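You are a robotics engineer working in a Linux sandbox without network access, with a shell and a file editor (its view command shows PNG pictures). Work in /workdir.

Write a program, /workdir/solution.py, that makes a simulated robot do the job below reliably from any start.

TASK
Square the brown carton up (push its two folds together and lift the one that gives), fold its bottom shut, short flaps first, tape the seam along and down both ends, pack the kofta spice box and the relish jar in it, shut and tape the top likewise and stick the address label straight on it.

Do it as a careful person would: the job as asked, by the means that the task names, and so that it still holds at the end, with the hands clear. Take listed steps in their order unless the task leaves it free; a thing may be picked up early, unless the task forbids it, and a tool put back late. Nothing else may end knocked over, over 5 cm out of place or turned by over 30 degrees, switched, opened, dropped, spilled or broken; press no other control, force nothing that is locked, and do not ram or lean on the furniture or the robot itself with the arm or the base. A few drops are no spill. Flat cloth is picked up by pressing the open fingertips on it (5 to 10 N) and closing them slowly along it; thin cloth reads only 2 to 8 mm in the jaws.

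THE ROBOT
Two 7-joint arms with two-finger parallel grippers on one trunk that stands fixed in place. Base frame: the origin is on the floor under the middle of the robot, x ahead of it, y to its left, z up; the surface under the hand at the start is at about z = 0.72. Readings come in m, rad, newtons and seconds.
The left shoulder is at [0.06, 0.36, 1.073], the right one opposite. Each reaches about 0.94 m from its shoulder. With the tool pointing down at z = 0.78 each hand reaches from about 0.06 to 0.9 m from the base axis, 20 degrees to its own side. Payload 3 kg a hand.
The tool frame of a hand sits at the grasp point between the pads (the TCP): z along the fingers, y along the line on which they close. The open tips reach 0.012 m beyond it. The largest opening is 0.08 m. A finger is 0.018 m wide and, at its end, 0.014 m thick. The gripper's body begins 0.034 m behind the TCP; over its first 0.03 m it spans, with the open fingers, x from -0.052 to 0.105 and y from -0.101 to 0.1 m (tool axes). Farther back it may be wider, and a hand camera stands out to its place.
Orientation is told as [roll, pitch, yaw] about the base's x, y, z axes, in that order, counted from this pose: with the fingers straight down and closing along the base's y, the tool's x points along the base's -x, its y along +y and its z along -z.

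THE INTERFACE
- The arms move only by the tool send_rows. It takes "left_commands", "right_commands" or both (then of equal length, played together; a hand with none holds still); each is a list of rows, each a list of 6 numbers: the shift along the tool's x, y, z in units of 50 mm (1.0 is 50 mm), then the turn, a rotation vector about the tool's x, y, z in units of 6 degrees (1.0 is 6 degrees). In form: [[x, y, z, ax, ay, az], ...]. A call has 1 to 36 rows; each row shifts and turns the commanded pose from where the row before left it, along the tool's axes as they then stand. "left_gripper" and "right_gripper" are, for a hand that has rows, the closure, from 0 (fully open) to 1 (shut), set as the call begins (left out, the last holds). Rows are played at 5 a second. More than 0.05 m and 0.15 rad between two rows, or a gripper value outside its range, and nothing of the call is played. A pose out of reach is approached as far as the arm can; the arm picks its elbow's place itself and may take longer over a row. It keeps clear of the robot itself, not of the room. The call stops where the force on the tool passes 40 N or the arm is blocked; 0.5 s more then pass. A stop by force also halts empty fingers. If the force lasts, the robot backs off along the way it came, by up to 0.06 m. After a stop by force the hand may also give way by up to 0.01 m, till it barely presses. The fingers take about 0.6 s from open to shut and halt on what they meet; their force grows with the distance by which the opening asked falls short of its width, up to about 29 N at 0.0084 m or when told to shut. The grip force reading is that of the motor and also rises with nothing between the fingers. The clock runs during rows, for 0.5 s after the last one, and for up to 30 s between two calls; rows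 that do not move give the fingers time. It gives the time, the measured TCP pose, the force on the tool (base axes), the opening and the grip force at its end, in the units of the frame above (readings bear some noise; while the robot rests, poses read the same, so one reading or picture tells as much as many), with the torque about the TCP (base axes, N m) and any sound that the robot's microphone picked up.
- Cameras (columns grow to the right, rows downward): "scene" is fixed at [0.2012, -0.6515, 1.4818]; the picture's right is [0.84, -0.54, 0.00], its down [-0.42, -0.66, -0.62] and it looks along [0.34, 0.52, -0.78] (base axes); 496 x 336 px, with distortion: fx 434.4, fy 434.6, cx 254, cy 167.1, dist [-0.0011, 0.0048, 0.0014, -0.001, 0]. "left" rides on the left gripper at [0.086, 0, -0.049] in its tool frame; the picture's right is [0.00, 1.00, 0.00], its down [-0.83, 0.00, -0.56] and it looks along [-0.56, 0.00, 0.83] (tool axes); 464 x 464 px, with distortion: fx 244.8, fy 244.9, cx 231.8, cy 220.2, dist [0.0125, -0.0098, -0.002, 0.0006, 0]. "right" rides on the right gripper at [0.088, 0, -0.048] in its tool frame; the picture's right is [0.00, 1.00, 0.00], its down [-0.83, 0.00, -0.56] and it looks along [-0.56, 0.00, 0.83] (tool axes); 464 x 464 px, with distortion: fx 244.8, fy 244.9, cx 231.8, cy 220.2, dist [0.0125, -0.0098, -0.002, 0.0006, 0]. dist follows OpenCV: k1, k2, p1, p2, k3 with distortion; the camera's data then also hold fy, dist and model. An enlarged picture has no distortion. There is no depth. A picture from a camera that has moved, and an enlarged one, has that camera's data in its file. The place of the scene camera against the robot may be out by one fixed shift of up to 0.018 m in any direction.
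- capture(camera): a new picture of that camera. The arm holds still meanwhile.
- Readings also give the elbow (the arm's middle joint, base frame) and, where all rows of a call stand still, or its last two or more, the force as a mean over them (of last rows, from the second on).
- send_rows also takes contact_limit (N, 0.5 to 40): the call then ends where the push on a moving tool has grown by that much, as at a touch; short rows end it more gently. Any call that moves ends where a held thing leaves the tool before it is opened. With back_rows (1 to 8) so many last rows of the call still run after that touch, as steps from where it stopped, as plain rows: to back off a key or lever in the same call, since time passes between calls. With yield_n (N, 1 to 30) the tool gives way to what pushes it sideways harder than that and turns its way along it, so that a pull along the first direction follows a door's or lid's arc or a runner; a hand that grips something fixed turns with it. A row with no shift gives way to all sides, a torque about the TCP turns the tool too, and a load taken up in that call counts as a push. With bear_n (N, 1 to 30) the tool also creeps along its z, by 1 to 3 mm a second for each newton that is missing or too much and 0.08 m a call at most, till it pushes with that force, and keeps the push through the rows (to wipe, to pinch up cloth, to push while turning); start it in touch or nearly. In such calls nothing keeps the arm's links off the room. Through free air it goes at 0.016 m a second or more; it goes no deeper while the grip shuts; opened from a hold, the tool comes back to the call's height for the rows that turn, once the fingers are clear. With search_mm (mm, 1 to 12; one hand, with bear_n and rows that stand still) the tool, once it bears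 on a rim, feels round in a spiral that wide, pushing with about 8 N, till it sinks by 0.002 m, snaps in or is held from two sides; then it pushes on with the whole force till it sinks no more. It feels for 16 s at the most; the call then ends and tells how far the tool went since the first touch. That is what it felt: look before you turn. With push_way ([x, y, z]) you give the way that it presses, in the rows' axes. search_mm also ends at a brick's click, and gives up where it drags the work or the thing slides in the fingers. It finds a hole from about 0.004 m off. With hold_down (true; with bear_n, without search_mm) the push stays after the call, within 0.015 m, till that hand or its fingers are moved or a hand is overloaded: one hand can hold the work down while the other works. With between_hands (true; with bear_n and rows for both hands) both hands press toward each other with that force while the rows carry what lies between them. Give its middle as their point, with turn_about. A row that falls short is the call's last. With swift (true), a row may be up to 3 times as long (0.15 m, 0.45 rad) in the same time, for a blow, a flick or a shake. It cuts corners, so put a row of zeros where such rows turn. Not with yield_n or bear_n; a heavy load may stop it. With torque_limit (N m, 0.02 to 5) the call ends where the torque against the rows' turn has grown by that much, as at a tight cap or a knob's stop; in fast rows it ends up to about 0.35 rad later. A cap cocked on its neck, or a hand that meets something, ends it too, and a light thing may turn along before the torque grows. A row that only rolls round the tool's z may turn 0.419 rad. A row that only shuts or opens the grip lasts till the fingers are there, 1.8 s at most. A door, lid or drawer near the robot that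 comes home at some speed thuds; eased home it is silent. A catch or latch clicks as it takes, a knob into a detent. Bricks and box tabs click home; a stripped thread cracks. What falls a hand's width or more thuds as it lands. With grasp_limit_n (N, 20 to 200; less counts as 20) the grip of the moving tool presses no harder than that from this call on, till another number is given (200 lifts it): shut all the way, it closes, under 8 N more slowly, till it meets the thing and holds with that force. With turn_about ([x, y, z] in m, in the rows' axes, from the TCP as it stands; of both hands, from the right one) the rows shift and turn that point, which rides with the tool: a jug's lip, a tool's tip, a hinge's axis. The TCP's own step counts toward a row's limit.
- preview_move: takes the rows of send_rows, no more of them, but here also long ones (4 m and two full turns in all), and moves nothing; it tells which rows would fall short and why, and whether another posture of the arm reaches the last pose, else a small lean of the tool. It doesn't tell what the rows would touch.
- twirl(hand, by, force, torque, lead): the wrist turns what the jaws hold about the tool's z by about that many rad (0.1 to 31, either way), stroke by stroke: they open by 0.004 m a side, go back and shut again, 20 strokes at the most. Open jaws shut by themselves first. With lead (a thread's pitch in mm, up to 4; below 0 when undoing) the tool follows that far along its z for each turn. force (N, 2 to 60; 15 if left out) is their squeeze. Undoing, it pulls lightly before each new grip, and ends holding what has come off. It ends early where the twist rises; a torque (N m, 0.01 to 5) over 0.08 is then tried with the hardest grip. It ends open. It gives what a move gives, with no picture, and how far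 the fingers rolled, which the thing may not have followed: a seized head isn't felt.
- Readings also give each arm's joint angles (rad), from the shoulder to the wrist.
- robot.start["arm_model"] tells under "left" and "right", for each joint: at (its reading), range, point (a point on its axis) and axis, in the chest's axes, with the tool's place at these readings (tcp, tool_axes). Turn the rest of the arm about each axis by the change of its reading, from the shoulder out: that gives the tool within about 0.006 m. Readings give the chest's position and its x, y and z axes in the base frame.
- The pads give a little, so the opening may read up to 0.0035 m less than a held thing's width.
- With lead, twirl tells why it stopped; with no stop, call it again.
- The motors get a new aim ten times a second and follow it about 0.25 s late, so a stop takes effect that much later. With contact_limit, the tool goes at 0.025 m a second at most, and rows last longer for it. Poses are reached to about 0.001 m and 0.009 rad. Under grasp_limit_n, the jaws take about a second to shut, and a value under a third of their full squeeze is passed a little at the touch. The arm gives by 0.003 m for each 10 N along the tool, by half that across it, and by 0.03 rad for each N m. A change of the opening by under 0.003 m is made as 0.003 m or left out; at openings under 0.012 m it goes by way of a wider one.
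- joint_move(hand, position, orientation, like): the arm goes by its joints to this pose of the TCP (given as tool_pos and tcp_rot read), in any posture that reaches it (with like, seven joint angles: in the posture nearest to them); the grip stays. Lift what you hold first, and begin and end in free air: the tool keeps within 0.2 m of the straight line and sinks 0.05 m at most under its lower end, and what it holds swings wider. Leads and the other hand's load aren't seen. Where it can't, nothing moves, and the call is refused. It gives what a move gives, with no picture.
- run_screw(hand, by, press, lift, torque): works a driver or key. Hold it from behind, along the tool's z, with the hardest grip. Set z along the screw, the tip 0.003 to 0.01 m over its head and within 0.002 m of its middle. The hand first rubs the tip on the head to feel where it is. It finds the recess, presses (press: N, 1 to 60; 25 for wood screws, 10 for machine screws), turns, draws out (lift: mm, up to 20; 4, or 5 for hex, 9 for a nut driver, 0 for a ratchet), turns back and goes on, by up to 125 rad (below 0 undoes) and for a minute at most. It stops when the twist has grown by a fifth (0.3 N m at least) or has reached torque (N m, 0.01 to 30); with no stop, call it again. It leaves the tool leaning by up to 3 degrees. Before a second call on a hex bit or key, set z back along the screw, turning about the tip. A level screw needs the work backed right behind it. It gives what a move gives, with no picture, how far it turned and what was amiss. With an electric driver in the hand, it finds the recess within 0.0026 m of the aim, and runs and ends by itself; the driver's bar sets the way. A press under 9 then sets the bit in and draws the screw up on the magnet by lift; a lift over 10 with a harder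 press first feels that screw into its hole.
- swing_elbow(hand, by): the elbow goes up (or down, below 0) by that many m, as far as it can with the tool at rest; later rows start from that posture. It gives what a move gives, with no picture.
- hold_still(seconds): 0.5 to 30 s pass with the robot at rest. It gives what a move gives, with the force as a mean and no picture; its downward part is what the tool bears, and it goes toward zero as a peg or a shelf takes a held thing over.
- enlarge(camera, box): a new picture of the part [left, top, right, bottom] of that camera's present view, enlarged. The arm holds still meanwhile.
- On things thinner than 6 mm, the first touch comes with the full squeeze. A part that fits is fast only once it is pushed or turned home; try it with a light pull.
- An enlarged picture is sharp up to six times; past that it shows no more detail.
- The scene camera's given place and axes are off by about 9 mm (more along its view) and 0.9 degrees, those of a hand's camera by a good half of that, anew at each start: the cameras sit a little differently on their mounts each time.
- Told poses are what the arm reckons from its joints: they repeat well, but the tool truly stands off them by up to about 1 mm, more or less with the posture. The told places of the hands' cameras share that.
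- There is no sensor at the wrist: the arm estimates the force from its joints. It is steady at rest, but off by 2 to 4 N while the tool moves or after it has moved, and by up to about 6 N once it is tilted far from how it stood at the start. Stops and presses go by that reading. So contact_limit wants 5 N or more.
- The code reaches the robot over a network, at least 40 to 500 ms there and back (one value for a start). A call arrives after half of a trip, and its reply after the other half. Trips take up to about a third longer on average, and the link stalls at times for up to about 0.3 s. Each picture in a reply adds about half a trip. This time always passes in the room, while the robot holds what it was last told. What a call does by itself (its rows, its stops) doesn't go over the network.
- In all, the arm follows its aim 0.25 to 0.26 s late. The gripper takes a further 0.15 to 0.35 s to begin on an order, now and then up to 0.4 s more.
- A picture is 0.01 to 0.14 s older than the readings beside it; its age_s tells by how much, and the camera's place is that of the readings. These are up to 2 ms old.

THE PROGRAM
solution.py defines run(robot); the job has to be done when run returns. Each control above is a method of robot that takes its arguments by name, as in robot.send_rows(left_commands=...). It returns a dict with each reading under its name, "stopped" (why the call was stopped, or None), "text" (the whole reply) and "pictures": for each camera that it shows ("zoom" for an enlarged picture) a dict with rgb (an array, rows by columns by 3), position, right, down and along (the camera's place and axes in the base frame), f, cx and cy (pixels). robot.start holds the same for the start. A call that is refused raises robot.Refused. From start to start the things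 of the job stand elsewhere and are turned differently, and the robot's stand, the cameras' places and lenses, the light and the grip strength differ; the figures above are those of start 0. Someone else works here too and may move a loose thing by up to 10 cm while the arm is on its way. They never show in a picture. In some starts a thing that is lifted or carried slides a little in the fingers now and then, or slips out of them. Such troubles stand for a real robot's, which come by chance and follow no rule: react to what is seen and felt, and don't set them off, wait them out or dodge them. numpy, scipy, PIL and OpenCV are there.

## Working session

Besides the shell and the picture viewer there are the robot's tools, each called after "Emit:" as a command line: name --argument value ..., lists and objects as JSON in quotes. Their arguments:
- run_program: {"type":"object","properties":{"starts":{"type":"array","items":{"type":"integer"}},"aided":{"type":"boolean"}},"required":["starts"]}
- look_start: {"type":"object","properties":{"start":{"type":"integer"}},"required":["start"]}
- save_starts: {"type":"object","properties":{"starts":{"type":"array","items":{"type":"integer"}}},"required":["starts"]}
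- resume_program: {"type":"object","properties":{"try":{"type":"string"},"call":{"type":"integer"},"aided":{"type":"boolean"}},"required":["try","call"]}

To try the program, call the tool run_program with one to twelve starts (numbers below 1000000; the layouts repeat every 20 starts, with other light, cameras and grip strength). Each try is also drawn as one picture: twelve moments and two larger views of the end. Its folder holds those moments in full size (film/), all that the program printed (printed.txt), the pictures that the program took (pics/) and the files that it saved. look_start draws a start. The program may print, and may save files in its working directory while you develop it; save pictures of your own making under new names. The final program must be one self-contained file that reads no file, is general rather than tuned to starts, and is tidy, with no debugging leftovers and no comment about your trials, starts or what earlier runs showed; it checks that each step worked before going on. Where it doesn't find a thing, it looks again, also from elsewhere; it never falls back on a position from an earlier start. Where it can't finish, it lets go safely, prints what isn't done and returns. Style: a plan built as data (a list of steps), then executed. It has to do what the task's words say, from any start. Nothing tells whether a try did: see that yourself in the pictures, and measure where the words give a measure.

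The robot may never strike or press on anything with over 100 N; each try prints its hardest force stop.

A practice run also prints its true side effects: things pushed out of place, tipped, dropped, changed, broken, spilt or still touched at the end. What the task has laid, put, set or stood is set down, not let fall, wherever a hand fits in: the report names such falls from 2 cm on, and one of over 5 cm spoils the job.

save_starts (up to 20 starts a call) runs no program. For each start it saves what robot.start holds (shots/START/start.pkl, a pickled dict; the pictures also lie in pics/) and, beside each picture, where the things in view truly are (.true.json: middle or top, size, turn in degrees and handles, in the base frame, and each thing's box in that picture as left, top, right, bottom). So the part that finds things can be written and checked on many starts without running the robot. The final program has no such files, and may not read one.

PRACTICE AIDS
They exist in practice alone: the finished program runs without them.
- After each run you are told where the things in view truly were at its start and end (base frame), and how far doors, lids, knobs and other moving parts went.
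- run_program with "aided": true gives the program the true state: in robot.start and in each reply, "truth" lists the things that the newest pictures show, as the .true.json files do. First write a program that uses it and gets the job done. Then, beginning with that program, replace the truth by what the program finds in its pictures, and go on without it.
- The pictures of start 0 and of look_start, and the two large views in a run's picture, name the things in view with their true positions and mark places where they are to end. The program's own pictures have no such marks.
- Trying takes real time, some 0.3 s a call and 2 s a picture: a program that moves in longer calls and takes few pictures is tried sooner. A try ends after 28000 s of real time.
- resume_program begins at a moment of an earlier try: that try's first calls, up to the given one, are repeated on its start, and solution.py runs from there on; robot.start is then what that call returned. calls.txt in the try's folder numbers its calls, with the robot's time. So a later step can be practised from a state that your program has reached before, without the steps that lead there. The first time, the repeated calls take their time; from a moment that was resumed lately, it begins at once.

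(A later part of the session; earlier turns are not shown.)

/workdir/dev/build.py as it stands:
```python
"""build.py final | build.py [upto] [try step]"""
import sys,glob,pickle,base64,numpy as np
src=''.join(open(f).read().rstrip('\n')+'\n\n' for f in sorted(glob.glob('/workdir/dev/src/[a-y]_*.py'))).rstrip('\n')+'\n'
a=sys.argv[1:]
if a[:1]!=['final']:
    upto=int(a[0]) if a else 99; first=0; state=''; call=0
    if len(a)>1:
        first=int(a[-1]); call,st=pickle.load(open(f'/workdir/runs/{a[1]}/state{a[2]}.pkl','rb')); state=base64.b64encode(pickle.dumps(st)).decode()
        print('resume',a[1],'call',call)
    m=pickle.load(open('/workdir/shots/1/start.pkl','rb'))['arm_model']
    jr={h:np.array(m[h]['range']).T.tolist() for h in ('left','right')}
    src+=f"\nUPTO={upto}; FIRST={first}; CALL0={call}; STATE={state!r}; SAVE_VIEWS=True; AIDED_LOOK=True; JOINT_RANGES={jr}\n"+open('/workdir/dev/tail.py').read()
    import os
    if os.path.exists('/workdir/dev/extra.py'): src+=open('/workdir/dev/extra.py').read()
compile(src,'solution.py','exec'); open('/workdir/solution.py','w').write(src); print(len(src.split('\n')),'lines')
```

View /tmp/m.png

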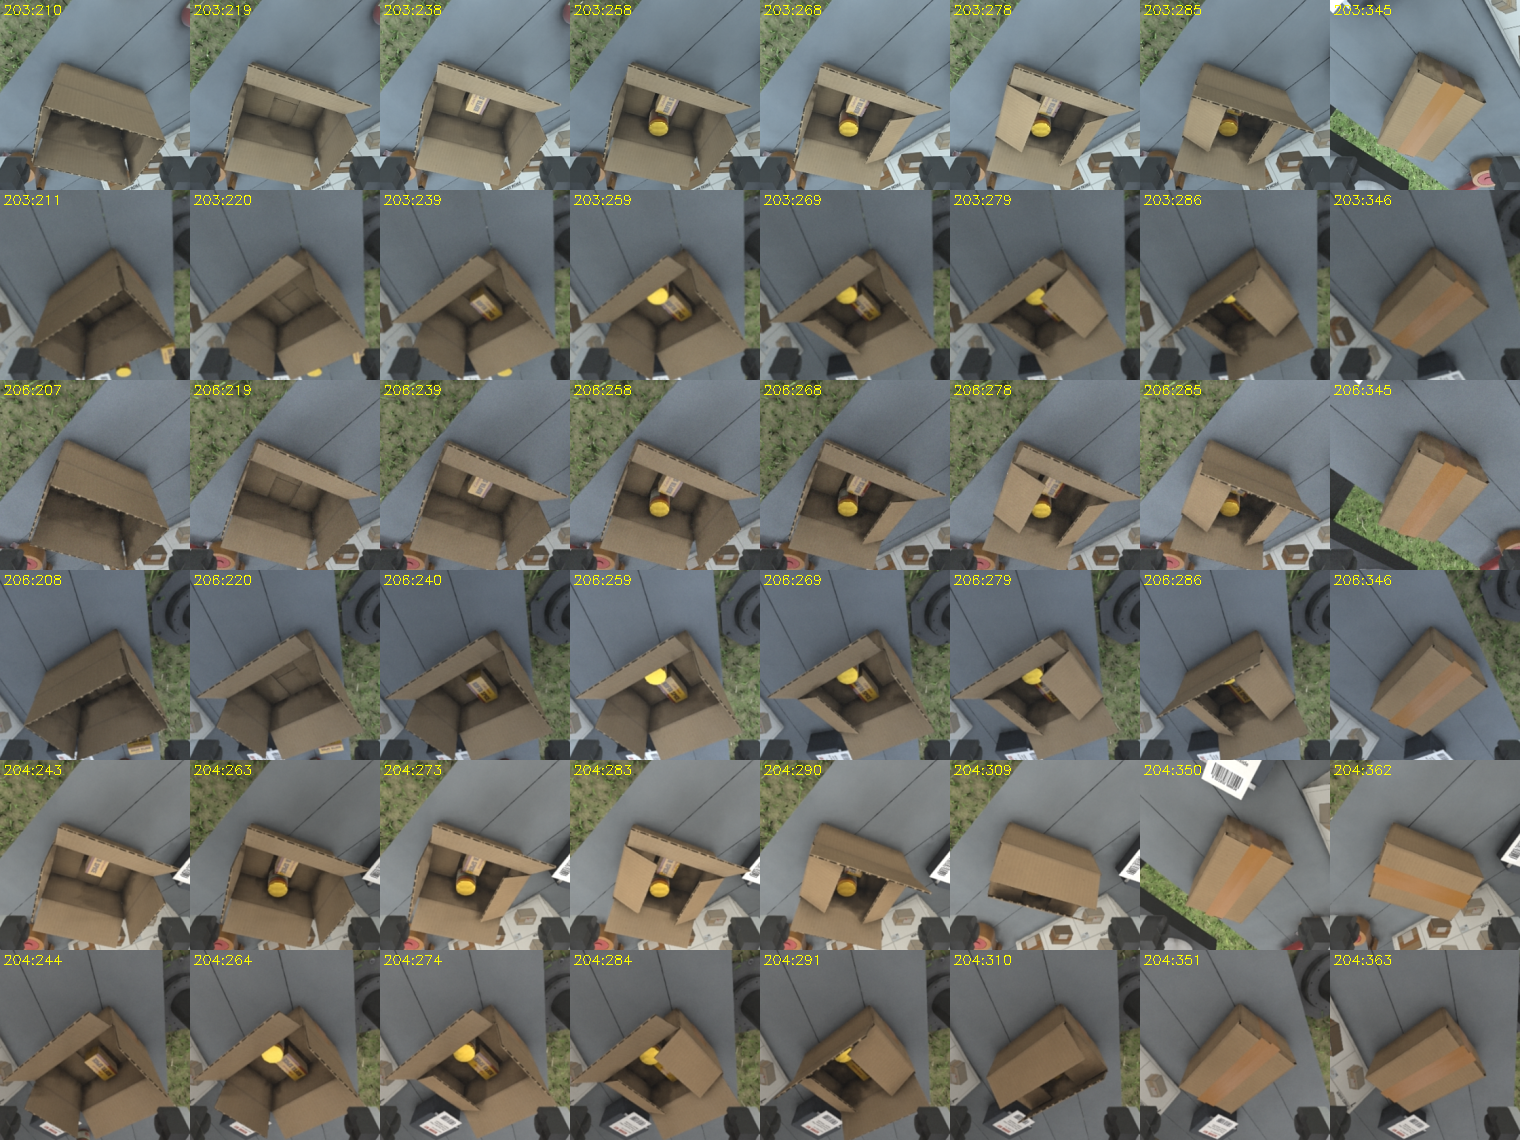

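Emit:
run_program --starts '[210,211,212,213,214,215,216,217,218,219]'

```text
start 210: the program ran to its end; ended at 903 s after 397 calls; force stops 0; side effects: none; picture: runs/103_start210/film.png
truly, at the start (base frame, m): brown carton middle [0.6, -0.225, 0.722], turned -90.0 degrees; kofta spice box middle [0.516, 0.037, 0.74], turned -58.0 degrees; brown carton inside top [0.555, -0.225, 0.798], turned -90.0 degrees; relish jar middle [0.597, 0.071, 0.752], turned 86.0 degrees; address label middle [0.695, 0.03, 0.795], turned -90.0 degrees; brown carton back bottom flap middle [0.511, -0.375, 0.731], turned to 0.0 degrees (shut 90.0, open 0.0); brown carton back wall middle [0.6, -0.375, 0.731], turned to 178.0 degrees (shut 90.0, open 0.0); brown carton right wall middle [0.6, -0.41, 0.724], turned to 2.0 degrees (shut 90.0, open 0.0); brown carton back top flap middle [0.689, -0.375, 0.731], turned to 0.0 degrees (shut 90.0, open 0.0); brown carton front bottom flap middle [0.511, -0.225, 0.722], turned to 0.0 degrees (shut 90.0, open 0.0); brown carton left bottom flap middle [0.515, -0.19, 0.728], turned to 0.0 degrees (shut 90.0, open 0.0); brown carton left wall middle [0.6, -0.19, 0.728], turned to 2.0 degrees (shut 90.0, open 0.0); label feeder middle [0.721, 0.03, 0.757], turned -90.0 degrees; brown carton front top flap middle [0.689, -0.225, 0.722], turned to 0.0 degrees (shut 90.0, open 0.0); red tape gun middle [0.564, -0.656, 0.749], turned 10.0 degrees; brown carton left top flap middle [0.685, -0.19, 0.728], turned to 0.0 degrees (shut 90.0, open 0.0)
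truly, at the end (base frame, m): brown carton middle [0.53, -0.091, 0.773], turned 18.0 degrees; address label middle [0.533, -0.134, 0.826], turned -72.0 degrees; brown carton front top flap middle [0.542, -0.127, 0.823], turned to 90.1 degrees (shut 90.0, open 0.0); brown carton back top flap middle [0.569, -0.2, 0.823], turned to 90.0 degrees (shut 90.0, open 0.0); brown carton left top flap middle [0.486, -0.186, 0.819], turned to 89.8 degrees (shut 90.0, open 0.0); brown carton back wall middle [0.581, -0.236, 0.772], turned to 90.8 degrees (shut 90.0, open 0.0); brown carton left wall middle [0.449, -0.199, 0.772], turned to 89.2 degrees (shut 90.0, open 0.0); brown carton right top flap middle [0.626, -0.14, 0.819], turned to 89.8 degrees (shut 90.0, open 0.0); brown carton right wall middle [0.662, -0.128, 0.772], turned to 89.2 degrees (shut 90.0, open 0.0); label feeder middle [0.721, 0.03, 0.757], turned -90.0 degrees
truly, parts that move: brown carton back bottom flap turns from 90 (shut) to 0 (open) degrees: 0 at the start, -13.6 to 90.5 on the way, 89.9 at the end; brown carton back wall turns from 90 (shut) to 0 (open) degrees: 178 at the start, 45 to 178 on the way, 90.8 at the end; brown carton right wall turns from 90 (shut) to 0 (open) degrees: 2 at the start, 2 to 135 on the way, 89.2 at the end; brown carton back top flap turns from 90 (shut) to 0 (open) degrees: 0 at the start, -98.4 to 90.5 on the way, 90 at the end; brown carton front bottom flap turns from 90 (shut) to 0 (open) degrees: 0 at the start, -2.2 to 90.3 on the way, 89.9 at the end; brown carton left bottom flap turns from 90 (shut) to 0 (open) degrees: 0 at the start, 0 to 115.2 on the way, 89.7 at the end; brown carton left wall turns from 90 (shut) to 0 (open) degrees: 2 at the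 start, 2 to 135 on the way, 89.2 at the end; brown carton front top flap turns from 90 (shut) to 0 (open) degrees: 0 at the start, -97.6 to 90.3 on the way, 90.1 at the end
Trouble on trying to make room: the box is not where it was
The carton is packed, taped and labelled.

start 211: the program ran to its end; ended at 470 s after 206 calls; force stops 3, the hardest at 40 N; side effects: none; picture: runs/103_start211/film.png
truly, at the start (base frame, m): brown carton middle [0.405, -0.066, 0.722], turned -103.0 degrees; kofta spice box middle [0.323, 0.306, 0.74], turned 113.0 degrees; brown carton inside top [0.361, -0.056, 0.798], turned -103.0 degrees; relish jar middle [0.445, 0.141, 0.752], turned 89.0 degrees; address label middle [0.568, 0.108, 0.795], turned -96.0 degrees; leaflet middle [0.761, -0.238, 0.853], turned -94.0 degrees; label feeder middle [0.594, 0.106, 0.757], turned -96.0 degrees; brown carton back top flap middle [0.456, -0.233, 0.731], turned to 0.0 degrees (shut 90.0, open 0.0); brown carton front top flap middle [0.491, -0.087, 0.722], turned to 0.0 degrees (shut 90.0, open 0.0); brown carton left top flap middle [0.495, -0.052, 0.728], turned to 0.0 degrees (shut 90.0, open 0.0); brown carton back wall middle [0.37, -0.212, 0.731], turned to 178.0 degrees (shut 90.0, open 0.0); brown carton left wall middle [0.413, -0.032, 0.728], turned to 2.0 degrees (shut 90.0, open 0.0)
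truly, at the end (base frame, m): brown carton middle [0.459, -0.106, 0.846], turned -154.0 degrees; kofta spice box middle [0.339, 0.3, 0.74], turned -136.0 degrees; brown carton inside top [0.492, -0.175, 0.891], turned -154.0 degrees; relish jar middle [0.461, 0.18, 0.752], turned 89.0 degrees; address label middle [0.568, 0.108, 0.795], turned -96.0 degrees; brown carton front bottom flap middle [0.476, -0.14, 0.897], turned to 90.3 degrees (shut 90.0, open 0.0); brown carton right bottom flap middle [0.424, -0.21, 0.893], turned to 90.0 degrees (shut 90.0, open 0.0); brown carton back bottom flap middle [0.503, -0.213, 0.897], turned to 90.3 degrees (shut 90.0, open 0.0); brown carton back wall middle [0.52, -0.247, 0.846], turned to 92.6 degrees (shut 90.0, open 0.0); brown carton right wall middle [0.388, -0.225, 0.846], turned to 87.4 degrees (shut 90.0, open 0.0); brown carton left bottom flap middle [0.555, -0.143, 0.893], turned to 90.0 degrees (shut 90.0, open 0.0); brown carton left wall middle [0.59, -0.128, 0.846], turned to 87.4 degrees (shut 90.0, open 0.0); brown carton front top flap middle [0.459, -0.106, 0.758], turned to 0.8 degrees (shut 90.0, open 0.0); brown carton right top flap middle [0.388, -0.225, 0.762], turned to -0.0 degrees (shut 90.0, open 0.0); brown carton back top flap middle [0.519, -0.247, 0.758], turned to 0.8 degrees (shut 90.0, open 0.0); red tape gun middle [0.452, -0.472, 0.749], turned 30.0 degrees
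truly, parts that move: brown carton back top flap turns from 90 (shut) to 0 (open) degrees: 0 at the start, -0.1 to 3.9 on the way, 0.8 at the end; brown carton front top flap turns from 90 (shut) to 0 (open) degrees: 0 at the start, -0.8 to 3.5 on the way, 0.8 at the end; brown carton left top flap turns from 90 (shut) to 0 (open) degrees: 0 at the start, 0 to 0 on the way, 0 at the end; brown carton back wall turns from 90 (shut) to 0 (open) degrees: 178 at the start, 45 to 178 on the way, 92.6 at the end; brown carton left wall turns from 90 (shut) to 0 (open) degrees: 2 at the start, 2 to 135 on the way, 87.4 at the end; brown carton left bottom flap turns from 90 (shut) to 0 (open) degrees: 0 at the start, 0 to 113.4 on the way, 90 at the end; brown carton back bottom flap turns from 90 (shut) to 0 (open) degrees: 0 at the start, -17.1 to 90.3 on the way, 90.3 at the end; brown carton front bottom flap turns from 90 (shut) to 0 (open) degrees: 0 at the start, -2.4 to 90.3 on the way, 90.3 at the end
Trouble on trying to turn it upright: stopped in row 21 (right hand): the force on the tool passed its limit at 40 N (the readings are from after the stop); the commanded pose is now the measured one
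Trouble on trying to turn it upright: stopped in row 21 (right hand): the force on the tool passed its limit at 40 N (the readings are from after the stop); the commanded pose is now the measured one
Trouble on trying to turn it upright: stopped in row 21 (right hand): the force on the tool passed its limit at 40 N (the readings are from after the stop); the commanded pose is now the measured one
Stopped, as it doesn't work. Not done: turn it upright; spread the top open; pack the spice box; pack the relish jar; fold the top's far short flap; fold the top's near short flap; raise the top's long flaps; fold the top's long flaps; tape the top; make room for labelling; peel the label off; lay the label on the lid; press the label on

start 212: the program ran to its end; ended at 915 s after 389 calls; force stops 0; side effects: none; picture: runs/103_start212/film.png
truly, at the start (base frame, m): brown carton middle [0.551, -0.242, 0.722], turned -95.0 degrees; kofta spice box middle [0.523, 0.051, 0.74], turned -19.0 degrees; brown carton inside top [0.506, -0.238, 0.798], turned -95.0 degrees; relish jar middle [0.74, -0.098, 0.752], turned -22.0 degrees; address label middle [0.738, 0.025, 0.795], turned -68.0 degrees; brown carton back bottom flap middle [0.45, -0.384, 0.731], turned to 0.0 degrees (shut 90.0, open 0.0); brown carton right bottom flap middle [0.451, -0.419, 0.724], turned to -0.0 degrees (shut 90.0, open 0.0); brown carton back wall middle [0.538, -0.391, 0.731], turned to 178.0 degrees (shut 90.0, open 0.0); brown carton front bottom flap middle [0.462, -0.234, 0.722], turned to 0.0 degrees (shut 90.0, open 0.0); brown carton left bottom flap middle [0.469, -0.199, 0.728], turned to 0.0 degrees (shut 90.0, open 0.0); brown carton right wall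 middle [0.535, -0.426, 0.724], turned to 2.0 degrees (shut 90.0, open 0.0); brown carton left wall middle [0.553, -0.207, 0.728], turned to 2.0 degrees (shut 90.0, open 0.0); label feeder middle [0.763, 0.034, 0.757], turned -68.0 degrees; brown carton back top flap middle [0.627, -0.398, 0.731], turned to 0.0 degrees (shut 90.0, open 0.0); brown carton right top flap middle [0.62, -0.433, 0.724], turned to -0.0 degrees (shut 90.0, open 0.0); brown carton front top flap middle [0.639, -0.249, 0.722], turned to 0.0 degrees (shut 90.0, open 0.0)
truly, at the end (base frame, m): brown carton middle [0.565, -0.116, 0.773], turned 11.0 degrees; address label middle [0.562, -0.16, 0.825], turned -79.0 degrees; brown carton back top flap middle [0.591, -0.229, 0.823], turned to 90.0 degrees (shut 90.0, open 0.0); brown carton front top flap middle [0.573, -0.154, 0.823], turned to 90.2 degrees (shut 90.0, open 0.0); brown carton left top flap middle [0.509, -0.205, 0.819], turned to 89.8 degrees (shut 90.0, open 0.0); brown carton back wall middle [0.598, -0.266, 0.772], turned to 91.2 degrees (shut 90.0, open 0.0); brown carton right top flap middle [0.654, -0.178, 0.819], turned to 89.8 degrees (shut 90.0, open 0.0); brown carton left wall middle [0.472, -0.213, 0.772], turned to 88.8 degrees (shut 90.0, open 0.0); brown carton right wall middle [0.691, -0.17, 0.772], turned to 88.8 degrees (shut 90.0, open 0.0); label feeder middle [0.763, 0.034, 0.757], turned -68.0 degrees; leaflet middle [0.916, -0.306, 0.853], turned -96.0 degrees
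truly, parts that move: brown carton back bottom flap turns from 90 (shut) to 0 (open) degrees: 0 at the start, -20.9 to 90.3 on the way, 89.9 at the end; brown carton right bottom flap turns from 90 (shut) to 0 (open) degrees: -0 at the start, -0 to 114.3 on the way, 89.7 at the end; brown carton back wall turns from 90 (shut) to 0 (open) degrees: 178 at the start, 45 to 178 on the way, 91.2 at the end; brown carton front bottom flap turns from 90 (shut) to 0 (open) degrees: 0 at the start, -2.4 to 90.3 on the way, 89.9 at the end; brown carton left bottom flap turns from 90 (shut) to 0 (open) degrees: 0 at the start, 0 to 112.4 on the way, 89.7 at the end; brown carton right wall turns from 90 (shut) to 0 (open) degrees: 2 at the start, 2 to 135 on the way, 88.8 at the end; brown carton left wall turns from 90 (shut) to 0 (open) degrees: 2 at the start, 2 to 135 on the way, 88.8 at the end; brown carton back top flap turns from 90 (shut) to 0 (open) degrees: 0 at the start, -99.8 to 90.6 on the way, 90 at the end
The carton is packed, taped and labelled.

start 213: the program ran to its end; ended at 960 s after 412 calls; force stops 1, the hardest at 43 N; side effects: none; picture: runs/103_start213/film.png
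truly, at the start (base frame, m): brown carton middle [0.494, -0.071, 0.722], turned -65.0 degrees; kofta spice box middle [0.466, 0.274, 0.74], turned -163.0 degrees; brown carton inside top [0.454, -0.09, 0.798], turned -65.0 degrees; relish jar middle [0.373, 0.12, 0.752], turned -113.0 degrees; address label middle [0.587, 0.149, 0.795], turned -69.0 degrees; label feeder middle [0.611, 0.158, 0.757], turned -69.0 degrees; brown carton back wall middle [0.558, -0.207, 0.731], turned to 178.0 degrees (shut 90.0, open 0.0); brown carton back top flap middle [0.638, -0.169, 0.731], turned to 0.0 degrees (shut 90.0, open 0.0); leaflet middle [0.845, -0.209, 0.853], turned -88.0 degrees; brown carton back bottom flap middle [0.478, -0.244, 0.731], turned to 0.0 degrees (shut 90.0, open 0.0); red tape gun middle [0.542, -0.51, 0.749], turned 13.0 degrees; brown carton left top flap middle [0.556, -0.003, 0.728], turned to 0.0 degrees (shut 90.0, open 0.0); brown carton front top flap middle [0.575, -0.033, 0.722], turned to 0.0 degrees (shut 90.0, open 0.0); brown carton front bottom flap middle [0.414, -0.109, 0.722], turned to 0.0 degrees (shut 90.0, open 0.0); brown carton left wall middle [0.48, -0.039, 0.728], turned to 2.0 degrees (shut 90.0, open 0.0); brown carton left bottom flap middle [0.403, -0.075, 0.728], turned to 0.0 degrees (shut 90.0, open 0.0)
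truly, at the end (base frame, m): brown carton middle [0.499, -0.112, 0.773], turned 25.0 degrees; address label middle [0.507, -0.154, 0.825], turned -65.0 degrees; brown carton front top flap middle [0.515, -0.146, 0.823], turned to 90.2 degrees (shut 90.0, open 0.0); brown carton left top flap middle [0.465, -0.211, 0.819], turned to 89.9 degrees (shut 90.0, open 0.0); brown carton back top flap middle [0.55, -0.215, 0.823], turned to 90.1 degrees (shut 90.0, open 0.0); brown carton back wall middle [0.566, -0.25, 0.772], turned to 91.3 degrees (shut 90.0, open 0.0); brown carton left wall middle [0.431, -0.227, 0.772], turned to 88.7 degrees (shut 90.0, open 0.0); brown carton right top flap middle [0.6, -0.151, 0.819], turned to 89.9 degrees (shut 90.0, open 0.0); red tape gun middle [0.545, -0.508, 0.749], turned 16.0 degrees; brown carton right wall middle [0.634, -0.134, 0.772], turned to 88.7 degrees (shut 90.0, open 0.0); label feeder middle [0.611, 0.158, 0.757], turned -69.0 degrees; leaflet middle [0.845, -0.209, 0.853], turned -88.0 degrees
truly, parts that move: brown carton back wall turns from 90 (shut) to 0 (open) degrees: 178 at the start, 45 to 178 on the way, 91.3 at the end; brown carton back top flap turns from 90 (shut) to 0 (open) degrees: 0 at the start, -99.2 to 90.6 on the way, 90.1 at the end; brown carton back bottom flap turns from 90 (shut) to 0 (open) degrees: 0 at the start, -19.1 to 90 on the way, 89.9 at the end; brown carton left top flap turns from 90 (shut) to 0 (open) degrees: 0 at the start, 0 to 117.7 on the way, 89.9 at the end; brown carton front top flap turns from 90 (shut) to 0 (open) degrees: 0 at the start, -98.5 to 90.3 on the way, 90.2 at the end; brown carton front bottom flap turns from 90 (shut) to 0 (open) degrees: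 0 at the start, -2.4 to 90 on the way, 90 at the end; brown carton left wall turns from 90 (shut) to 0 (open) degrees: 2 at the start, 2 to 135 on the way, 88.7 at the end; brown carton left bottom flap turns from 90 (shut) to 0 (open) degrees: 0 at the start, 0 to 113 on the way, 89.7 at the end
Trouble on trying to tape the bottom: stopped in row 10 (right hand): the force on the tool passed its limit at 43 N (the readings are from after the stop); the commanded pose is now the measured one
The carton is packed, taped and labelled.

start 214: the program ran to its end; ended at 1068 s after 403 calls; force stops 0; side effects: none; picture: runs/103_start214/film.png
truly, at the start (base frame, m): brown carton middle [0.612, -0.224, 0.722], turned -87.0 degrees; kofta spice box middle [0.493, 0.128, 0.74], turned -80.0 degrees; brown carton inside top [0.568, -0.227, 0.798], turned -87.0 degrees; relish jar middle [0.45, -0.075, 0.752], turned 142.0 degrees; address label middle [0.708, 0.021, 0.795], turned -109.0 degrees; brown carton back bottom flap middle [0.531, -0.379, 0.731], turned to 0.0 degrees (shut 90.0, open 0.0); brown carton back wall middle [0.62, -0.374, 0.731], turned to 178.0 degrees (shut 90.0, open 0.0); brown carton front bottom flap middle [0.524, -0.229, 0.722], turned to 0.0 degrees (shut 90.0, open 0.0); brown carton right bottom flap middle [0.537, -0.413, 0.724], turned to -0.0 degrees (shut 90.0, open 0.0); brown carton left bottom flap middle [0.526, -0.194, 0.728], turned to 0.0 degrees (shut 90.0, open 0.0); brown carton right wall middle [0.622, -0.409, 0.724], turned to 2.0 degrees (shut 90.0, open 0.0); brown carton left wall middle [0.611, -0.189, 0.728], turned to 2.0 degrees (shut 90.0, open 0.0); brown carton back top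 flap middle [0.709, -0.37, 0.731], turned to 0.0 degrees (shut 90.0, open 0.0); label feeder middle [0.732, 0.012, 0.757], turned -109.0 degrees; brown carton front top flap middle [0.701, -0.22, 0.722], turned to 0.0 degrees (shut 90.0, open 0.0); brown carton left top flap middle [0.695, -0.185, 0.728], turned to 0.0 degrees (shut 90.0, open 0.0)
truly, at the end (base frame, m): brown carton middle [0.508, -0.092, 0.773], turned 19.0 degrees; address label middle [0.511, -0.134, 0.825], turned -71.0 degrees; brown carton front top flap middle [0.52, -0.128, 0.823], turned to 90.1 degrees (shut 90.0, open 0.0); brown carton back top flap middle [0.548, -0.2, 0.823], turned to 90.0 degrees (shut 90.0, open 0.0); brown carton left top flap middle [0.464, -0.187, 0.819], turned to 89.8 degrees (shut 90.0, open 0.0); brown carton back wall middle [0.56, -0.236, 0.772], turned to 91.2 degrees (shut 90.0, open 0.0); brown carton left wall middle [0.428, -0.2, 0.772], turned to 88.8 degrees (shut 90.0, open 0.0); brown carton right top flap middle [0.604, -0.141, 0.819], turned to 89.8 degrees (shut 90.0, open 0.0); brown carton right wall middle [0.64, -0.128, 0.772], turned to 88.8 degrees (shut 90.0, open 0.0); label feeder middle [0.732, 0.012, 0.757], turned -109.0 degrees
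truly, parts that move: brown carton back bottom flap turns from 90 (shut) to 0 (open) degrees: 0 at the start, -13.1 to 90.5 on the way, 89.9 at the end; brown carton back wall turns from 90 (shut) to 0 (open) degrees: 178 at the start, 45 to 178 on the way, 91.2 at the end; brown carton front bottom flap turns from 90 (shut) to 0 (open) degrees: 0 at the start, -2.3 to 90.3 on the way, 89.9 at the end; brown carton right bottom flap turns from 90 (shut) to 0 (open) degrees: -0 at the start, -0 to 116.5 on the way, 89.7 at the end; brown carton left bottom flap turns from 90 (shut) to 0 (open) degrees: 0 at the start, 0 to 113.8 on the way, 89.7 at the end; brown carton right wall turns from 90 (shut) to 0 (open) degrees: 2 at the start, 2 to 135 on the way, 88.8 at the end; brown carton left wall turns from 90 (shut) to 0 (open) degrees: 2 at the start, 2 to 135 on the way, 88.8 at the end; brown carton back top flap turns from 90 (shut) to 0 (open) degrees: 0 at the start, -98.8 to 90.6 on the way, 90 at the end
Trouble on trying to pack the relish jar: the jar is not where it was
The carton is packed, taped and labelled.

start 215: the program ran to its end; ended at 930 s after 377 calls; force stops 0; side effects: none; picture: runs/103_start215/film.png
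truly, at the start (base frame, m): brown carton middle [0.576, -0.168, 0.722], turned -93.0 degrees; kofta spice box middle [0.606, 0.058, 0.74], turned -25.0 degrees; brown carton inside top [0.531, -0.166, 0.798], turned -93.0 degrees; relish jar middle [0.47, -0.024, 0.752], turned -12.0 degrees; address label middle [0.758, 0.026, 0.795], turned -94.0 degrees; brown carton back bottom flap middle [0.479, -0.313, 0.731], turned to 0.0 degrees (shut 90.0, open 0.0); brown carton right bottom flap middle [0.481, -0.348, 0.724], turned to -0.0 degrees (shut 90.0, open 0.0); brown carton back wall middle [0.568, -0.318, 0.731], turned to 178.0 degrees (shut 90.0, open 0.0); brown carton right wall middle [0.566, -0.353, 0.724], turned to 2.0 degrees (shut 90.0, open 0.0); brown carton back top flap middle [0.656, -0.323, 0.731], turned to 0.0 degrees (shut 90.0, open 0.0); brown carton right top flap middle [0.65, -0.358, 0.724], turned to -0.0 degrees (shut 90.0, open 0.0); brown carton front bottom flap middle [0.487, -0.163, 0.722], turned to 0.0 degrees (shut 90.0, open 0.0); brown carton left bottom flap middle [0.493, -0.129, 0.728], turned to 0.0 degrees (shut 90.0, open 0.0); brown carton left wall middle [0.578, -0.133, 0.728], turned to 2.0 degrees (shut 90.0, open 0.0); brown carton front top flap middle [0.664, -0.173, 0.722], turned to 0.0 degrees (shut 90.0, open 0.0); brown carton left top flap middle [0.662, -0.138, 0.728], turned to 0.0 degrees (shut 90.0, open 0.0)
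truly, at the end (base frame, m): brown carton middle [0.538, -0.075, 0.773], turned 14.0 degrees; address label middle [0.54, -0.117, 0.825], turned -76.0 degrees; brown carton front top flap middle [0.548, -0.112, 0.823], turned to 90.1 degrees (shut 90.0, open 0.0); brown carton back top flap middle [0.572, -0.185, 0.823], turned to 90.0 degrees (shut 90.0, open 0.0); brown carton left top flap middle [0.488, -0.166, 0.819], turned to 89.8 degrees (shut 90.0, open 0.0); brown carton back wall middle [0.581, -0.222, 0.772], turned to 92.0 degrees (shut 90.0, open 0.0); brown carton right top flap middle [0.631, -0.131, 0.819], turned to 89.8 degrees (shut 90.0, open 0.0); brown carton left wall middle [0.451, -0.176, 0.772], turned to 88.0 degrees (shut 90.0, open 0.0); brown carton right wall middle [0.668, -0.121, 0.772], turned to 88.0 degrees (shut 90.0, open 0.0)
truly, parts that move: brown carton back bottom flap turns from 90 (shut) to 0 (open) degrees: 0 at the start, -19.7 to 90 on the way, 89.9 at the end; brown carton right bottom flap turns from 90 (shut) to 0 (open) degrees: -0 at the start, -0 to 112.6 on the way, 89.7 at the end; brown carton back wall turns from 90 (shut) to 0 (open) degrees: 178 at the start, 45 to 178 on the way, 92 at the end; brown carton right wall turns from 90 (shut) to 0 (open) degrees: 2 at the start, 2 to 135 on the way, 88 at the end; brown carton back top flap turns from 90 (shut) to 0 (open) degrees: 0 at the start, -99.7 to 90.3 on the way, 90 at the end; brown carton right top flap turns from 90 (shut) to 0 (open) degrees: -0 at the start, -0 to 120.3 on the way, 89.8 at the end; brown carton front bottom flap turns from 90 (shut) to 0 (open) degrees: 0 at the start, -2.4 to 90 on the way, 89.9 at the end; brown carton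 left bottom flap turns from 90 (shut) to 0 (open) degrees: 0 at the start, 0 to 113.2 on the way, 89.7 at the end
The carton is packed, taped and labelled.

start 216: the program ran to its end; ended at 930 s after 391 calls; force stops 0; side effects: none; picture: runs/103_start216/film.png
truly, at the start (base frame, m): brown carton middle [0.588, -0.107, 0.722], turned -78.0 degrees; kofta spice box middle [0.59, 0.289, 0.74], turned -69.0 degrees; brown carton inside top [0.544, -0.116, 0.798], turned -78.0 degrees; relish jar middle [0.594, 0.116, 0.752], turned -63.0 degrees; address label middle [0.805, 0.134, 0.795], turned -84.0 degrees; brown carton back wall middle [0.618, -0.254, 0.731], turned to 178.0 degrees (shut 90.0, open 0.0); brown carton back bottom flap middle [0.531, -0.272, 0.731], turned to 0.0 degrees (shut 90.0, open 0.0); brown carton right wall middle [0.625, -0.289, 0.724], turned to 2.0 degrees (shut 90.0, open 0.0); brown carton right bottom flap middle [0.542, -0.306, 0.724], turned to -0.0 degrees (shut 90.0, open 0.0); brown carton back top flap middle [0.705, -0.236, 0.731], turned to 0.0 degrees (shut 90.0, open 0.0); brown carton front bottom flap middle [0.501, -0.125, 0.722], turned to 0.0 degrees (shut 90.0, open 0.0); brown carton left wall middle [0.581, -0.073, 0.728], turned to 2.0 degrees (shut 90.0, open 0.0); brown carton left bottom flap middle [0.497, -0.09, 0.728], turned to 0.0 degrees (shut 90.0, open 0.0); brown carton front top flap middle [0.675, -0.09, 0.722], turned to 0.0 degrees (shut 90.0, open 0.0); brown carton left top flap middle [0.664, -0.056, 0.728], turned to 0.0 degrees (shut 90.0, open 0.0); label feeder middle [0.831, 0.137, 0.757], turned -84.0 degrees
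truly, at the end (base frame, m): brown carton middle [0.555, -0.072, 0.773], turned 14.0 degrees; address label middle [0.553, -0.117, 0.825], turned -75.0 degrees; brown carton front top flap middle [0.564, -0.109, 0.823], turned to 90.1 degrees (shut 90.0, open 0.0); brown carton back top flap middle [0.587, -0.183, 0.823], turned to 90.0 degrees (shut 90.0, open 0.0); brown carton left top flap middle [0.504, -0.164, 0.819], turned to 89.8 degrees (shut 90.0, open 0.0); brown carton back wall middle [0.597, -0.22, 0.772], turned to 91.6 degrees (shut 90.0, open 0.0); brown carton left wall middle [0.467, -0.174, 0.772], turned to 88.4 degrees (shut 90.0, open 0.0); brown carton right top flap middle [0.647, -0.129, 0.819], turned to 89.8 degrees (shut 90.0, open 0.0); brown carton right wall middle [0.684, -0.119, 0.772], turned to 88.4 degrees (shut 90.0, open 0.0); red tape gun middle [0.704, -0.484, 0.749], turned 37.0 degrees
truly, parts that move: brown carton back wall turns from 90 (shut) to 0 (open) degrees: 178 at the start, 45 to 178 on the way, 91.6 at the end; brown carton back bottom flap turns from 90 (shut) to 0 (open) degrees: 0 at the start, -12.8 to 90.1 on the way, 89.9 at the end; brown carton right wall turns from 90 (shut) to 0 (open) degrees: 2 at the start, 2 to 135 on the way, 88.4 at the end; brown carton right bottom flap turns from 90 (shut) to 0 (open) degrees: -0 at the start, -0 to 119.7 on the way, 89.7 at the end; brown carton back top flap turns from 90 (shut) to 0 (open) degrees: 0 at the start, -98.9 to 90.4 on the way, 90 at the end; brown carton front bottom flap turns from 90 (shut) to 0 (open) degrees: 0 at the start, -2.3 to 90.1 on the way, 89.9 at the end; brown carton left wall turns from 90 (shut) to 0 (open) degrees: 2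 at the start, 2 to 135 on the way, 88.4 at the end; brown carton left bottom flap turns from 90 (shut) to 0 (open) degrees: 0 at the start, 0 to 115.1 on the way, 89.7 at the end
The carton is packed, taped and labelled.

start 217: the program ran to its end; ended at 955 s after 404 calls; force stops 0; side effects: none; picture: runs/103_start217/film.png
truly, at the start (base frame, m): brown carton middle [0.514, -0.128, 0.722], turned -87.0 degrees; kofta spice box middle [0.6, 0.199, 0.74], turned -64.0 degrees; brown carton inside top [0.469, -0.13, 0.798], turned -87.0 degrees; relish jar middle [0.393, 0.045, 0.752], turned -58.0 degrees; address label middle [0.594, 0.065, 0.795], turned -88.0 degrees; brown carton back top flap middle [0.61, -0.273, 0.731], turned to 0.0 degrees (shut 90.0, open 0.0); label feeder middle [0.62, 0.066, 0.757], turned -88.0 degrees; brown carton back wall middle [0.521, -0.277, 0.731], turned to 178.0 degrees (shut 90.0, open 0.0); red tape gun middle [0.491, -0.5, 0.749], turned 10.0 degrees; leaflet middle [0.8, -0.184, 0.853], turned -88.0 degrees; brown carton back bottom flap middle [0.432, -0.282, 0.731], turned to 0.0 degrees (shut 90.0, open 0.0); brown carton front top flap middle [0.603, -0.123, 0.722], turned to 0.0 degrees (shut 90.0, open 0.0); brown carton left top flap middle [0.597, -0.089, 0.728], turned to 0.0 degrees (shut 90.0, open 0.0); brown carton left wall middle [0.512, -0.093, 0.728], turned to 2.0 degrees (shut 90.0, open 0.0); brown carton front bottom flap middle [0.425, -0.132, 0.722], turned to 0.0 degrees (shut 90.0, open 0.0); brown carton left bottom flap middle [0.428, -0.097, 0.728], turned to 0.0 degrees (shut 90.0, open 0.0)
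truly, at the end (base frame, m): brown carton middle [0.465, -0.083, 0.773], turned 28.0 degrees; address label middle [0.475, -0.124, 0.825], turned -62.0 degrees; brown carton front top flap middle [0.483, -0.116, 0.823], turned to 90.1 degrees (shut 90.0, open 0.0); brown carton left top flap middle [0.438, -0.184, 0.819], turned to 89.8 degrees (shut 90.0, open 0.0); brown carton back top flap middle [0.523, -0.183, 0.823], turned to 90.0 degrees (shut 90.0, open 0.0); brown carton left wall middle [0.404, -0.202, 0.772], turned to 88.6 degrees (shut 90.0, open 0.0); brown carton back wall middle [0.541, -0.217, 0.772], turned to 91.4 degrees (shut 90.0, open 0.0); brown carton right top flap middle [0.568, -0.116, 0.819], turned to 89.8 degrees (shut 90.0, open 0.0); red tape gun middle [0.49, -0.498, 0.749], turned 12.0 degrees; brown carton right wall middle [0.602, -0.097, 0.772], turned to 88.6 degrees (shut 90.0, open 0.0); label feeder middle [0.62, 0.066, 0.757], turned -88.0 degrees; leaflet middle [0.8, -0.184, 0.853], turned -88.0 degrees
truly, parts that move: brown carton back top flap turns from 90 (shut) to 0 (open) degrees: 0 at the start, -99.3 to 90.3 on the way, 90 at the end; brown carton back wall turns from 90 (shut) to 0 (open) degrees: 178 at the start, 45 to 178 on the way, 91.4 at the end; brown carton back bottom flap turns from 90 (shut) to 0 (open) degrees: 0 at the start, -18.1 to 90.3 on the way, 89.9 at the end; brown carton front top flap turns from 90 (shut) to 0 (open) degrees: 0 at the start, -98.4 to 90.3 on the way, 90.1 at the end; brown carton left top flap turns from 90 (shut) to 0 (open) degrees: 0 at the start, 0 to 117.6 on the way, 89.8 at the end; brown carton left wall turns from 90 (shut) to 0 (open) degrees: 2 at the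 start, 2 to 135 on the way, 88.6 at the end; brown carton front bottom flap turns from 90 (shut) to 0 (open) degrees: 0 at the start, -2.4 to 90.3 on the way, 89.9 at the end; brown carton left bottom flap turns from 90 (shut) to 0 (open) degrees: 0 at the start, 0 to 114.7 on the way, 89.7 at the end
The carton is packed, taped and labelled.

start 218: the program ran to its end; ended at 914 s after 381 calls; force stops 0; side effects: none; picture: runs/103_start218/film.png
truly, at the start (base frame, m): brown carton middle [0.717, -0.161, 0.722], turned -90.0 degrees; kofta spice box middle [0.486, 0.114, 0.74], turned 127.0 degrees; brown carton inside top [0.672, -0.161, 0.798], turned -90.0 degrees; relish jar middle [0.521, -0.003, 0.752], turned -79.0 degrees; address label middle [0.659, 0.115, 0.795], turned -70.0 degrees; brown carton back bottom flap middle [0.627, -0.31, 0.731], turned to 0.0 degrees (shut 90.0, open 0.0); label feeder middle [0.683, 0.124, 0.757], turned -70.0 degrees; brown carton right bottom flap middle [0.631, -0.346, 0.724], turned to -0.0 degrees (shut 90.0, open 0.0); brown carton back wall middle [0.716, -0.311, 0.731], turned to 178.0 degrees (shut 90.0, open 0.0); brown carton right wall middle [0.716, -0.346, 0.724], turned to 2.0 degrees (shut 90.0, open 0.0); brown carton front bottom flap middle [0.628, -0.161, 0.722], turned to 0.0 degrees (shut 90.0, open 0.0); brown carton left bottom flap middle [0.632, -0.125, 0.728], turned to 0.0 degrees (shut 90.0, open 0.0); brown carton back top flap middle [0.805, -0.311, 0.731], turned to 0.0 degrees (shut 90.0, open 0.0); brown carton left wall middle [0.717, -0.126, 0.728], turned to 2.0 degrees (shut 90.0, open 0.0); brown carton right top flap middle [0.801, -0.346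, 0.724], turned to -0.0 degrees (shut 90.0, open 0.0); red tape gun middle [0.592, -0.575, 0.749], turned 34.0 degrees
truly, at the end (base frame, m): brown carton middle [0.496, -0.092, 0.773], turned 20.0 degrees; address label middle [0.501, -0.137, 0.825], turned -70.0 degrees; brown carton front top flap middle [0.509, -0.128, 0.823], turned to 90.1 degrees (shut 90.0, open 0.0); brown carton back top flap middle [0.538, -0.2, 0.823], turned to 90.0 degrees (shut 90.0, open 0.0); brown carton left top flap middle [0.454, -0.188, 0.819], turned to 89.8 degrees (shut 90.0, open 0.0); brown carton back wall middle [0.551, -0.236, 0.772], turned to 91.4 degrees (shut 90.0, open 0.0); brown carton left wall middle [0.419, -0.202, 0.772], turned to 88.6 degrees (shut 90.0, open 0.0); brown carton right top flap middle [0.593, -0.14, 0.819], turned to 89.8 degrees (shut 90.0, open 0.0); brown carton right wall middle [0.629, -0.126, 0.772], turned to 88.6 degrees (shut 90.0, open 0.0); red tape gun middle [0.591, -0.576, 0.749], turned 34.0 degrees; label feeder middle [0.683, 0.124, 0.757], turned -70.0 degrees
truly, parts that move: brown carton back bottom flap turns from 90 (shut) to 0 (open) degrees: 0 at the start, -10.7 to 90.3 on the way, 89.9 at the end; brown carton right bottom flap turns from 90 (shut) to 0 (open) degrees: -0 at the start, -0 to 113.5 on the way, 89.7 at the end; brown carton back wall turns from 90 (shut) to 0 (open) degrees: 178 at the start, 45 to 178 on the way, 91.4 at the end; brown carton right wall turns from 90 (shut) to 0 (open) degrees: 2 at the start, 2 to 135 on the way, 88.6 at the end; brown carton front bottom flap turns from 90 (shut) to 0 (open) degrees: 0 at the start, -2.4 to 90.3 on the way, 89.9 at the end; brown carton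 left bottom flap turns from 90 (shut) to 0 (open) degrees: 0 at the start, 0 to 115.2 on the way, 89.7 at the end; brown carton back top flap turns from 90 (shut) to 0 (open) degrees: 0 at the start, -99.5 to 90.3 on the way, 90 at the end; brown carton left wall turns from 90 (shut) to 0 (open) degrees: 2 at the start, 2 to 135 on the way, 88.6 at the end
The carton is packed, taped and labelled.

start 219: the program ran to its end; ended at 1000 s after 373 calls; force stops 0; side effects: none; picture: runs/103_start219/film.png
truly, at the start (base frame, m): brown carton middle [0.569, -0.231, 0.722], turned -103.0 degrees; kofta spice box middle [0.466, 0.147, 0.74], turned -28.0 degrees; brown carton inside top [0.526, -0.22, 0.798], turned -103.0 degrees; relish jar middle [0.437, -0.008, 0.752], turned -149.0 degrees; address label middle [0.642, 0.092, 0.795], turned -83.0 degrees; brown carton back bottom flap middle [0.449, -0.356, 0.731], turned to 0.0 degrees (shut 90.0, open 0.0); brown carton back wall middle [0.535, -0.377, 0.731], turned to 178.0 degrees (shut 90.0, open 0.0); brown carton right bottom flap middle [0.444, -0.391, 0.724], turned to -0.0 degrees (shut 90.0, open 0.0); brown carton front bottom flap middle [0.483, -0.21, 0.722], turned to 0.0 degrees (shut 90.0, open 0.0); brown carton left bottom flap middle [0.494, -0.177, 0.728], turned to 0.0 degrees (shut 90.0, open 0.0); brown carton right wall middle [0.527, -0.411, 0.724], turned to 2.0 degrees (shut 90.0, open 0.0); brown carton left wall middle [0.577, -0.196, 0.728], turned to 2.0 degrees (shut 90.0, open 0.0); brown carton back top flap middle [0.622, -0.397, 0.731], turned to 0.0 degrees (shut 90.0, open 0.0); brown carton right top flap middle [0.61, -0.43, 0.724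], turned to -0.0 degrees (shut 90.0, open 0.0); brown carton front top flap middle [0.656, -0.251, 0.722], turned to 0.0 degrees (shut 90.0, open 0.0); brown carton left top flap middle [0.66, -0.216, 0.728], turned to 0.0 degrees (shut 90.0, open 0.0)
truly, at the end (base frame, m): brown carton middle [0.483, -0.121, 0.773], turned 21.0 degrees; address label middle [0.489, -0.166, 0.825], turned -69.0 degrees; brown carton front top flap middle [0.497, -0.156, 0.823], turned to 90.1 degrees (shut 90.0, open 0.0); brown carton back top flap middle [0.527, -0.227, 0.823], turned to 90.0 degrees (shut 90.0, open 0.0); brown carton left top flap middle [0.443, -0.218, 0.819], turned to 89.8 degrees (shut 90.0, open 0.0); brown carton back wall middle [0.541, -0.263, 0.772], turned to 91.1 degrees (shut 90.0, open 0.0); brown carton right top flap middle [0.581, -0.166, 0.819], turned to 89.8 degrees (shut 90.0, open 0.0); brown carton left wall middle [0.408, -0.232, 0.772], turned to 88.9 degrees (shut 90.0, open 0.0); brown carton right wall middle [0.616, -0.151, 0.772], turned to 88.9 degrees (shut 90.0, open 0.0); label feeder middle [0.668, 0.095, 0.757], turned -83.0 degrees; red tape gun middle [0.58, -0.638, 0.749], turned -6.0 degrees
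truly, parts that move: brown carton back bottom flap turns from 90 (shut) to 0 (open) degrees: 0 at the start, -12.6 to 90.3 on the way, 89.9 at the end; brown carton back wall turns from 90 (shut) to 0 (open) degrees: 178 at the start, 45 to 178 on the way, 91.1 at the end; brown carton right bottom flap turns from 90 (shut) to 0 (open) degrees: -0 at the start, -0 to 114.3 on the way, 89.7 at the end; brown carton front bottom flap turns from 90 (shut) to 0 (open) degrees: 0 at the start, -2.2 to 90.3 on the way, 89.9 at the end; brown carton left bottom flap turns from 90 (shut) to 0 (open) degrees: 0 at the start, 0 to 114.6 on the way, 89.7 at the end; brown carton right wall turns from 90 (shut) to 0 (open) degrees: 2 at the start, 2 to 135 on the way, 88.9 at the end; brown carton left wall turns from 90 (shut) to 0 (open) degrees: 2 at the start, 2 to 135 on the way, 88.9 at the end; brown carton back top flap turns from 90 (shut) to 0 (open) degrees: 0 at the start, -99.2 to 90.3 on the way, 90 at the end
The carton is packed, taped and labelled.
```

View /workdir/runs/103_start211/film.png

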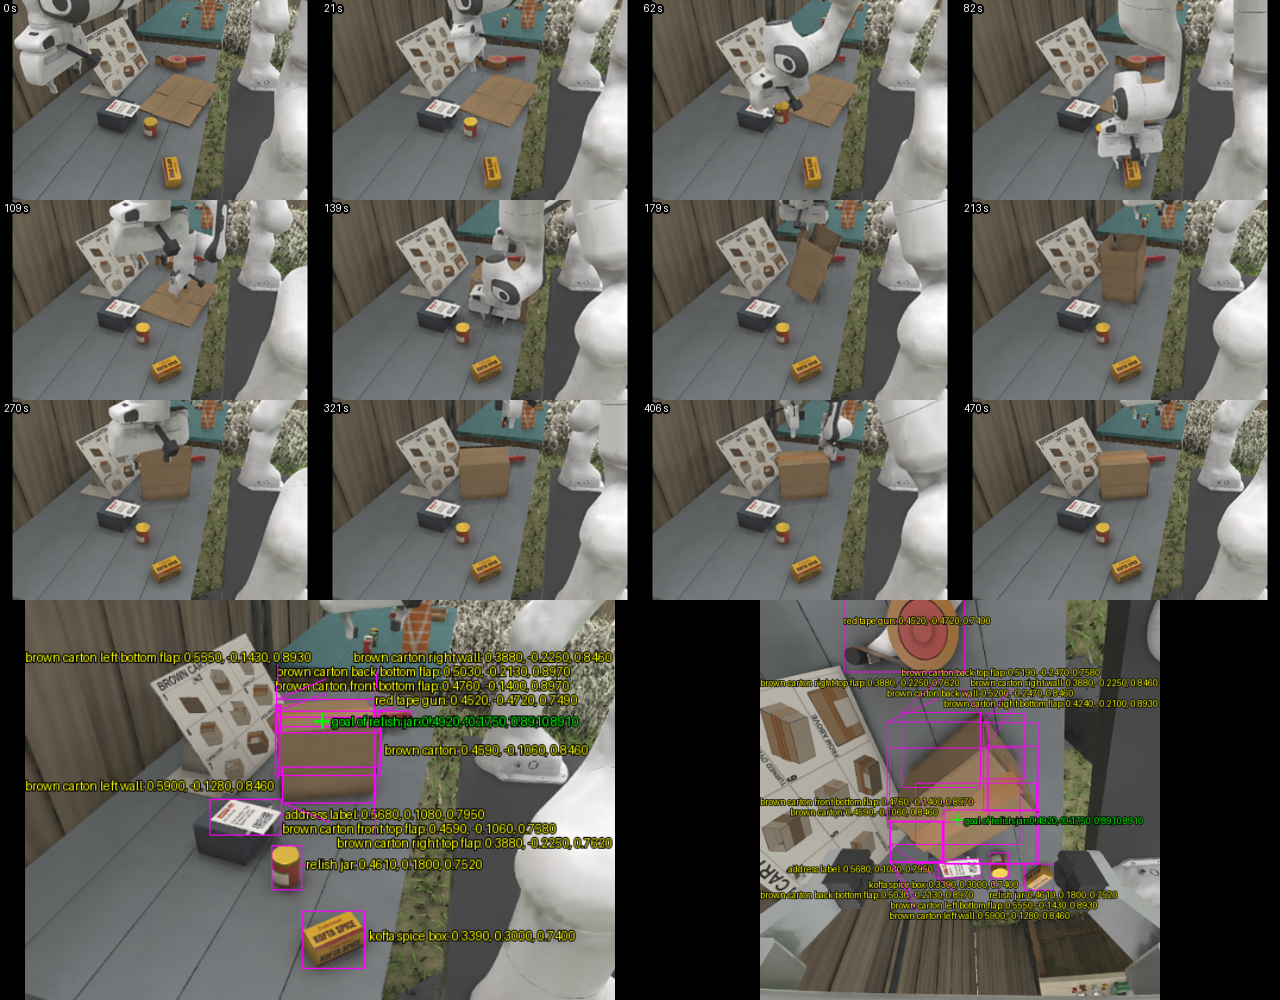

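```bash
cd /workdir/dev && cp /workdir/solution.py /workdir/dev/final_103.txt
python build.py 12; tail -45 /workdir/runs/103_start211/calls.txt | tr '\n' ';'
```

```text
2138 lines
162 380.8 s send_rows;163 383.6 s send_rows;164 387.7 s send_rows;165 391.5 s send_rows;166 394.2 s send_rows;167 395.4 s send_rows;168 397.6 s send_rows;169 399.2 s send_rows;170 406.3 s send_rows;171 407.4 s send_rows;172 409.4 s send_rows;173 411.1 s send_rows;174 413.5 s send_rows;175 413.6 s capture;176 413.7 s capture;177 418.2 s send_rows;178 419.5 s joint_move;179 420.6 s joint_move;180 425.6 s send_rows;181 427.0 s send_rows;182 428.3 s send_rows;183 432.2 s send_rows;184 433.0 s joint_move;185 433.8 s joint_move;186 436.1 s send_rows;187 436.2 s capture;188 436.3 s capture;189 442.3 s send_rows;190 443.6 s send_rows;191 445.0 s send_rows;192 448.8 s send_rows;193 449.8 s joint_move;194 450.6 s joint_move;195 453.0 s send_rows;196 453.0 s capture;197 453.2 s capture;198 459.0 s send_rows;199 460.4 s send_rows;200 461.7 s send_rows;201 465.5 s send_rows;202 466.5 s joint_move;203 467.3 s joint_move;204 469.7 s send_rows;205 469.8 s capture;206 469.9 s capture;
```

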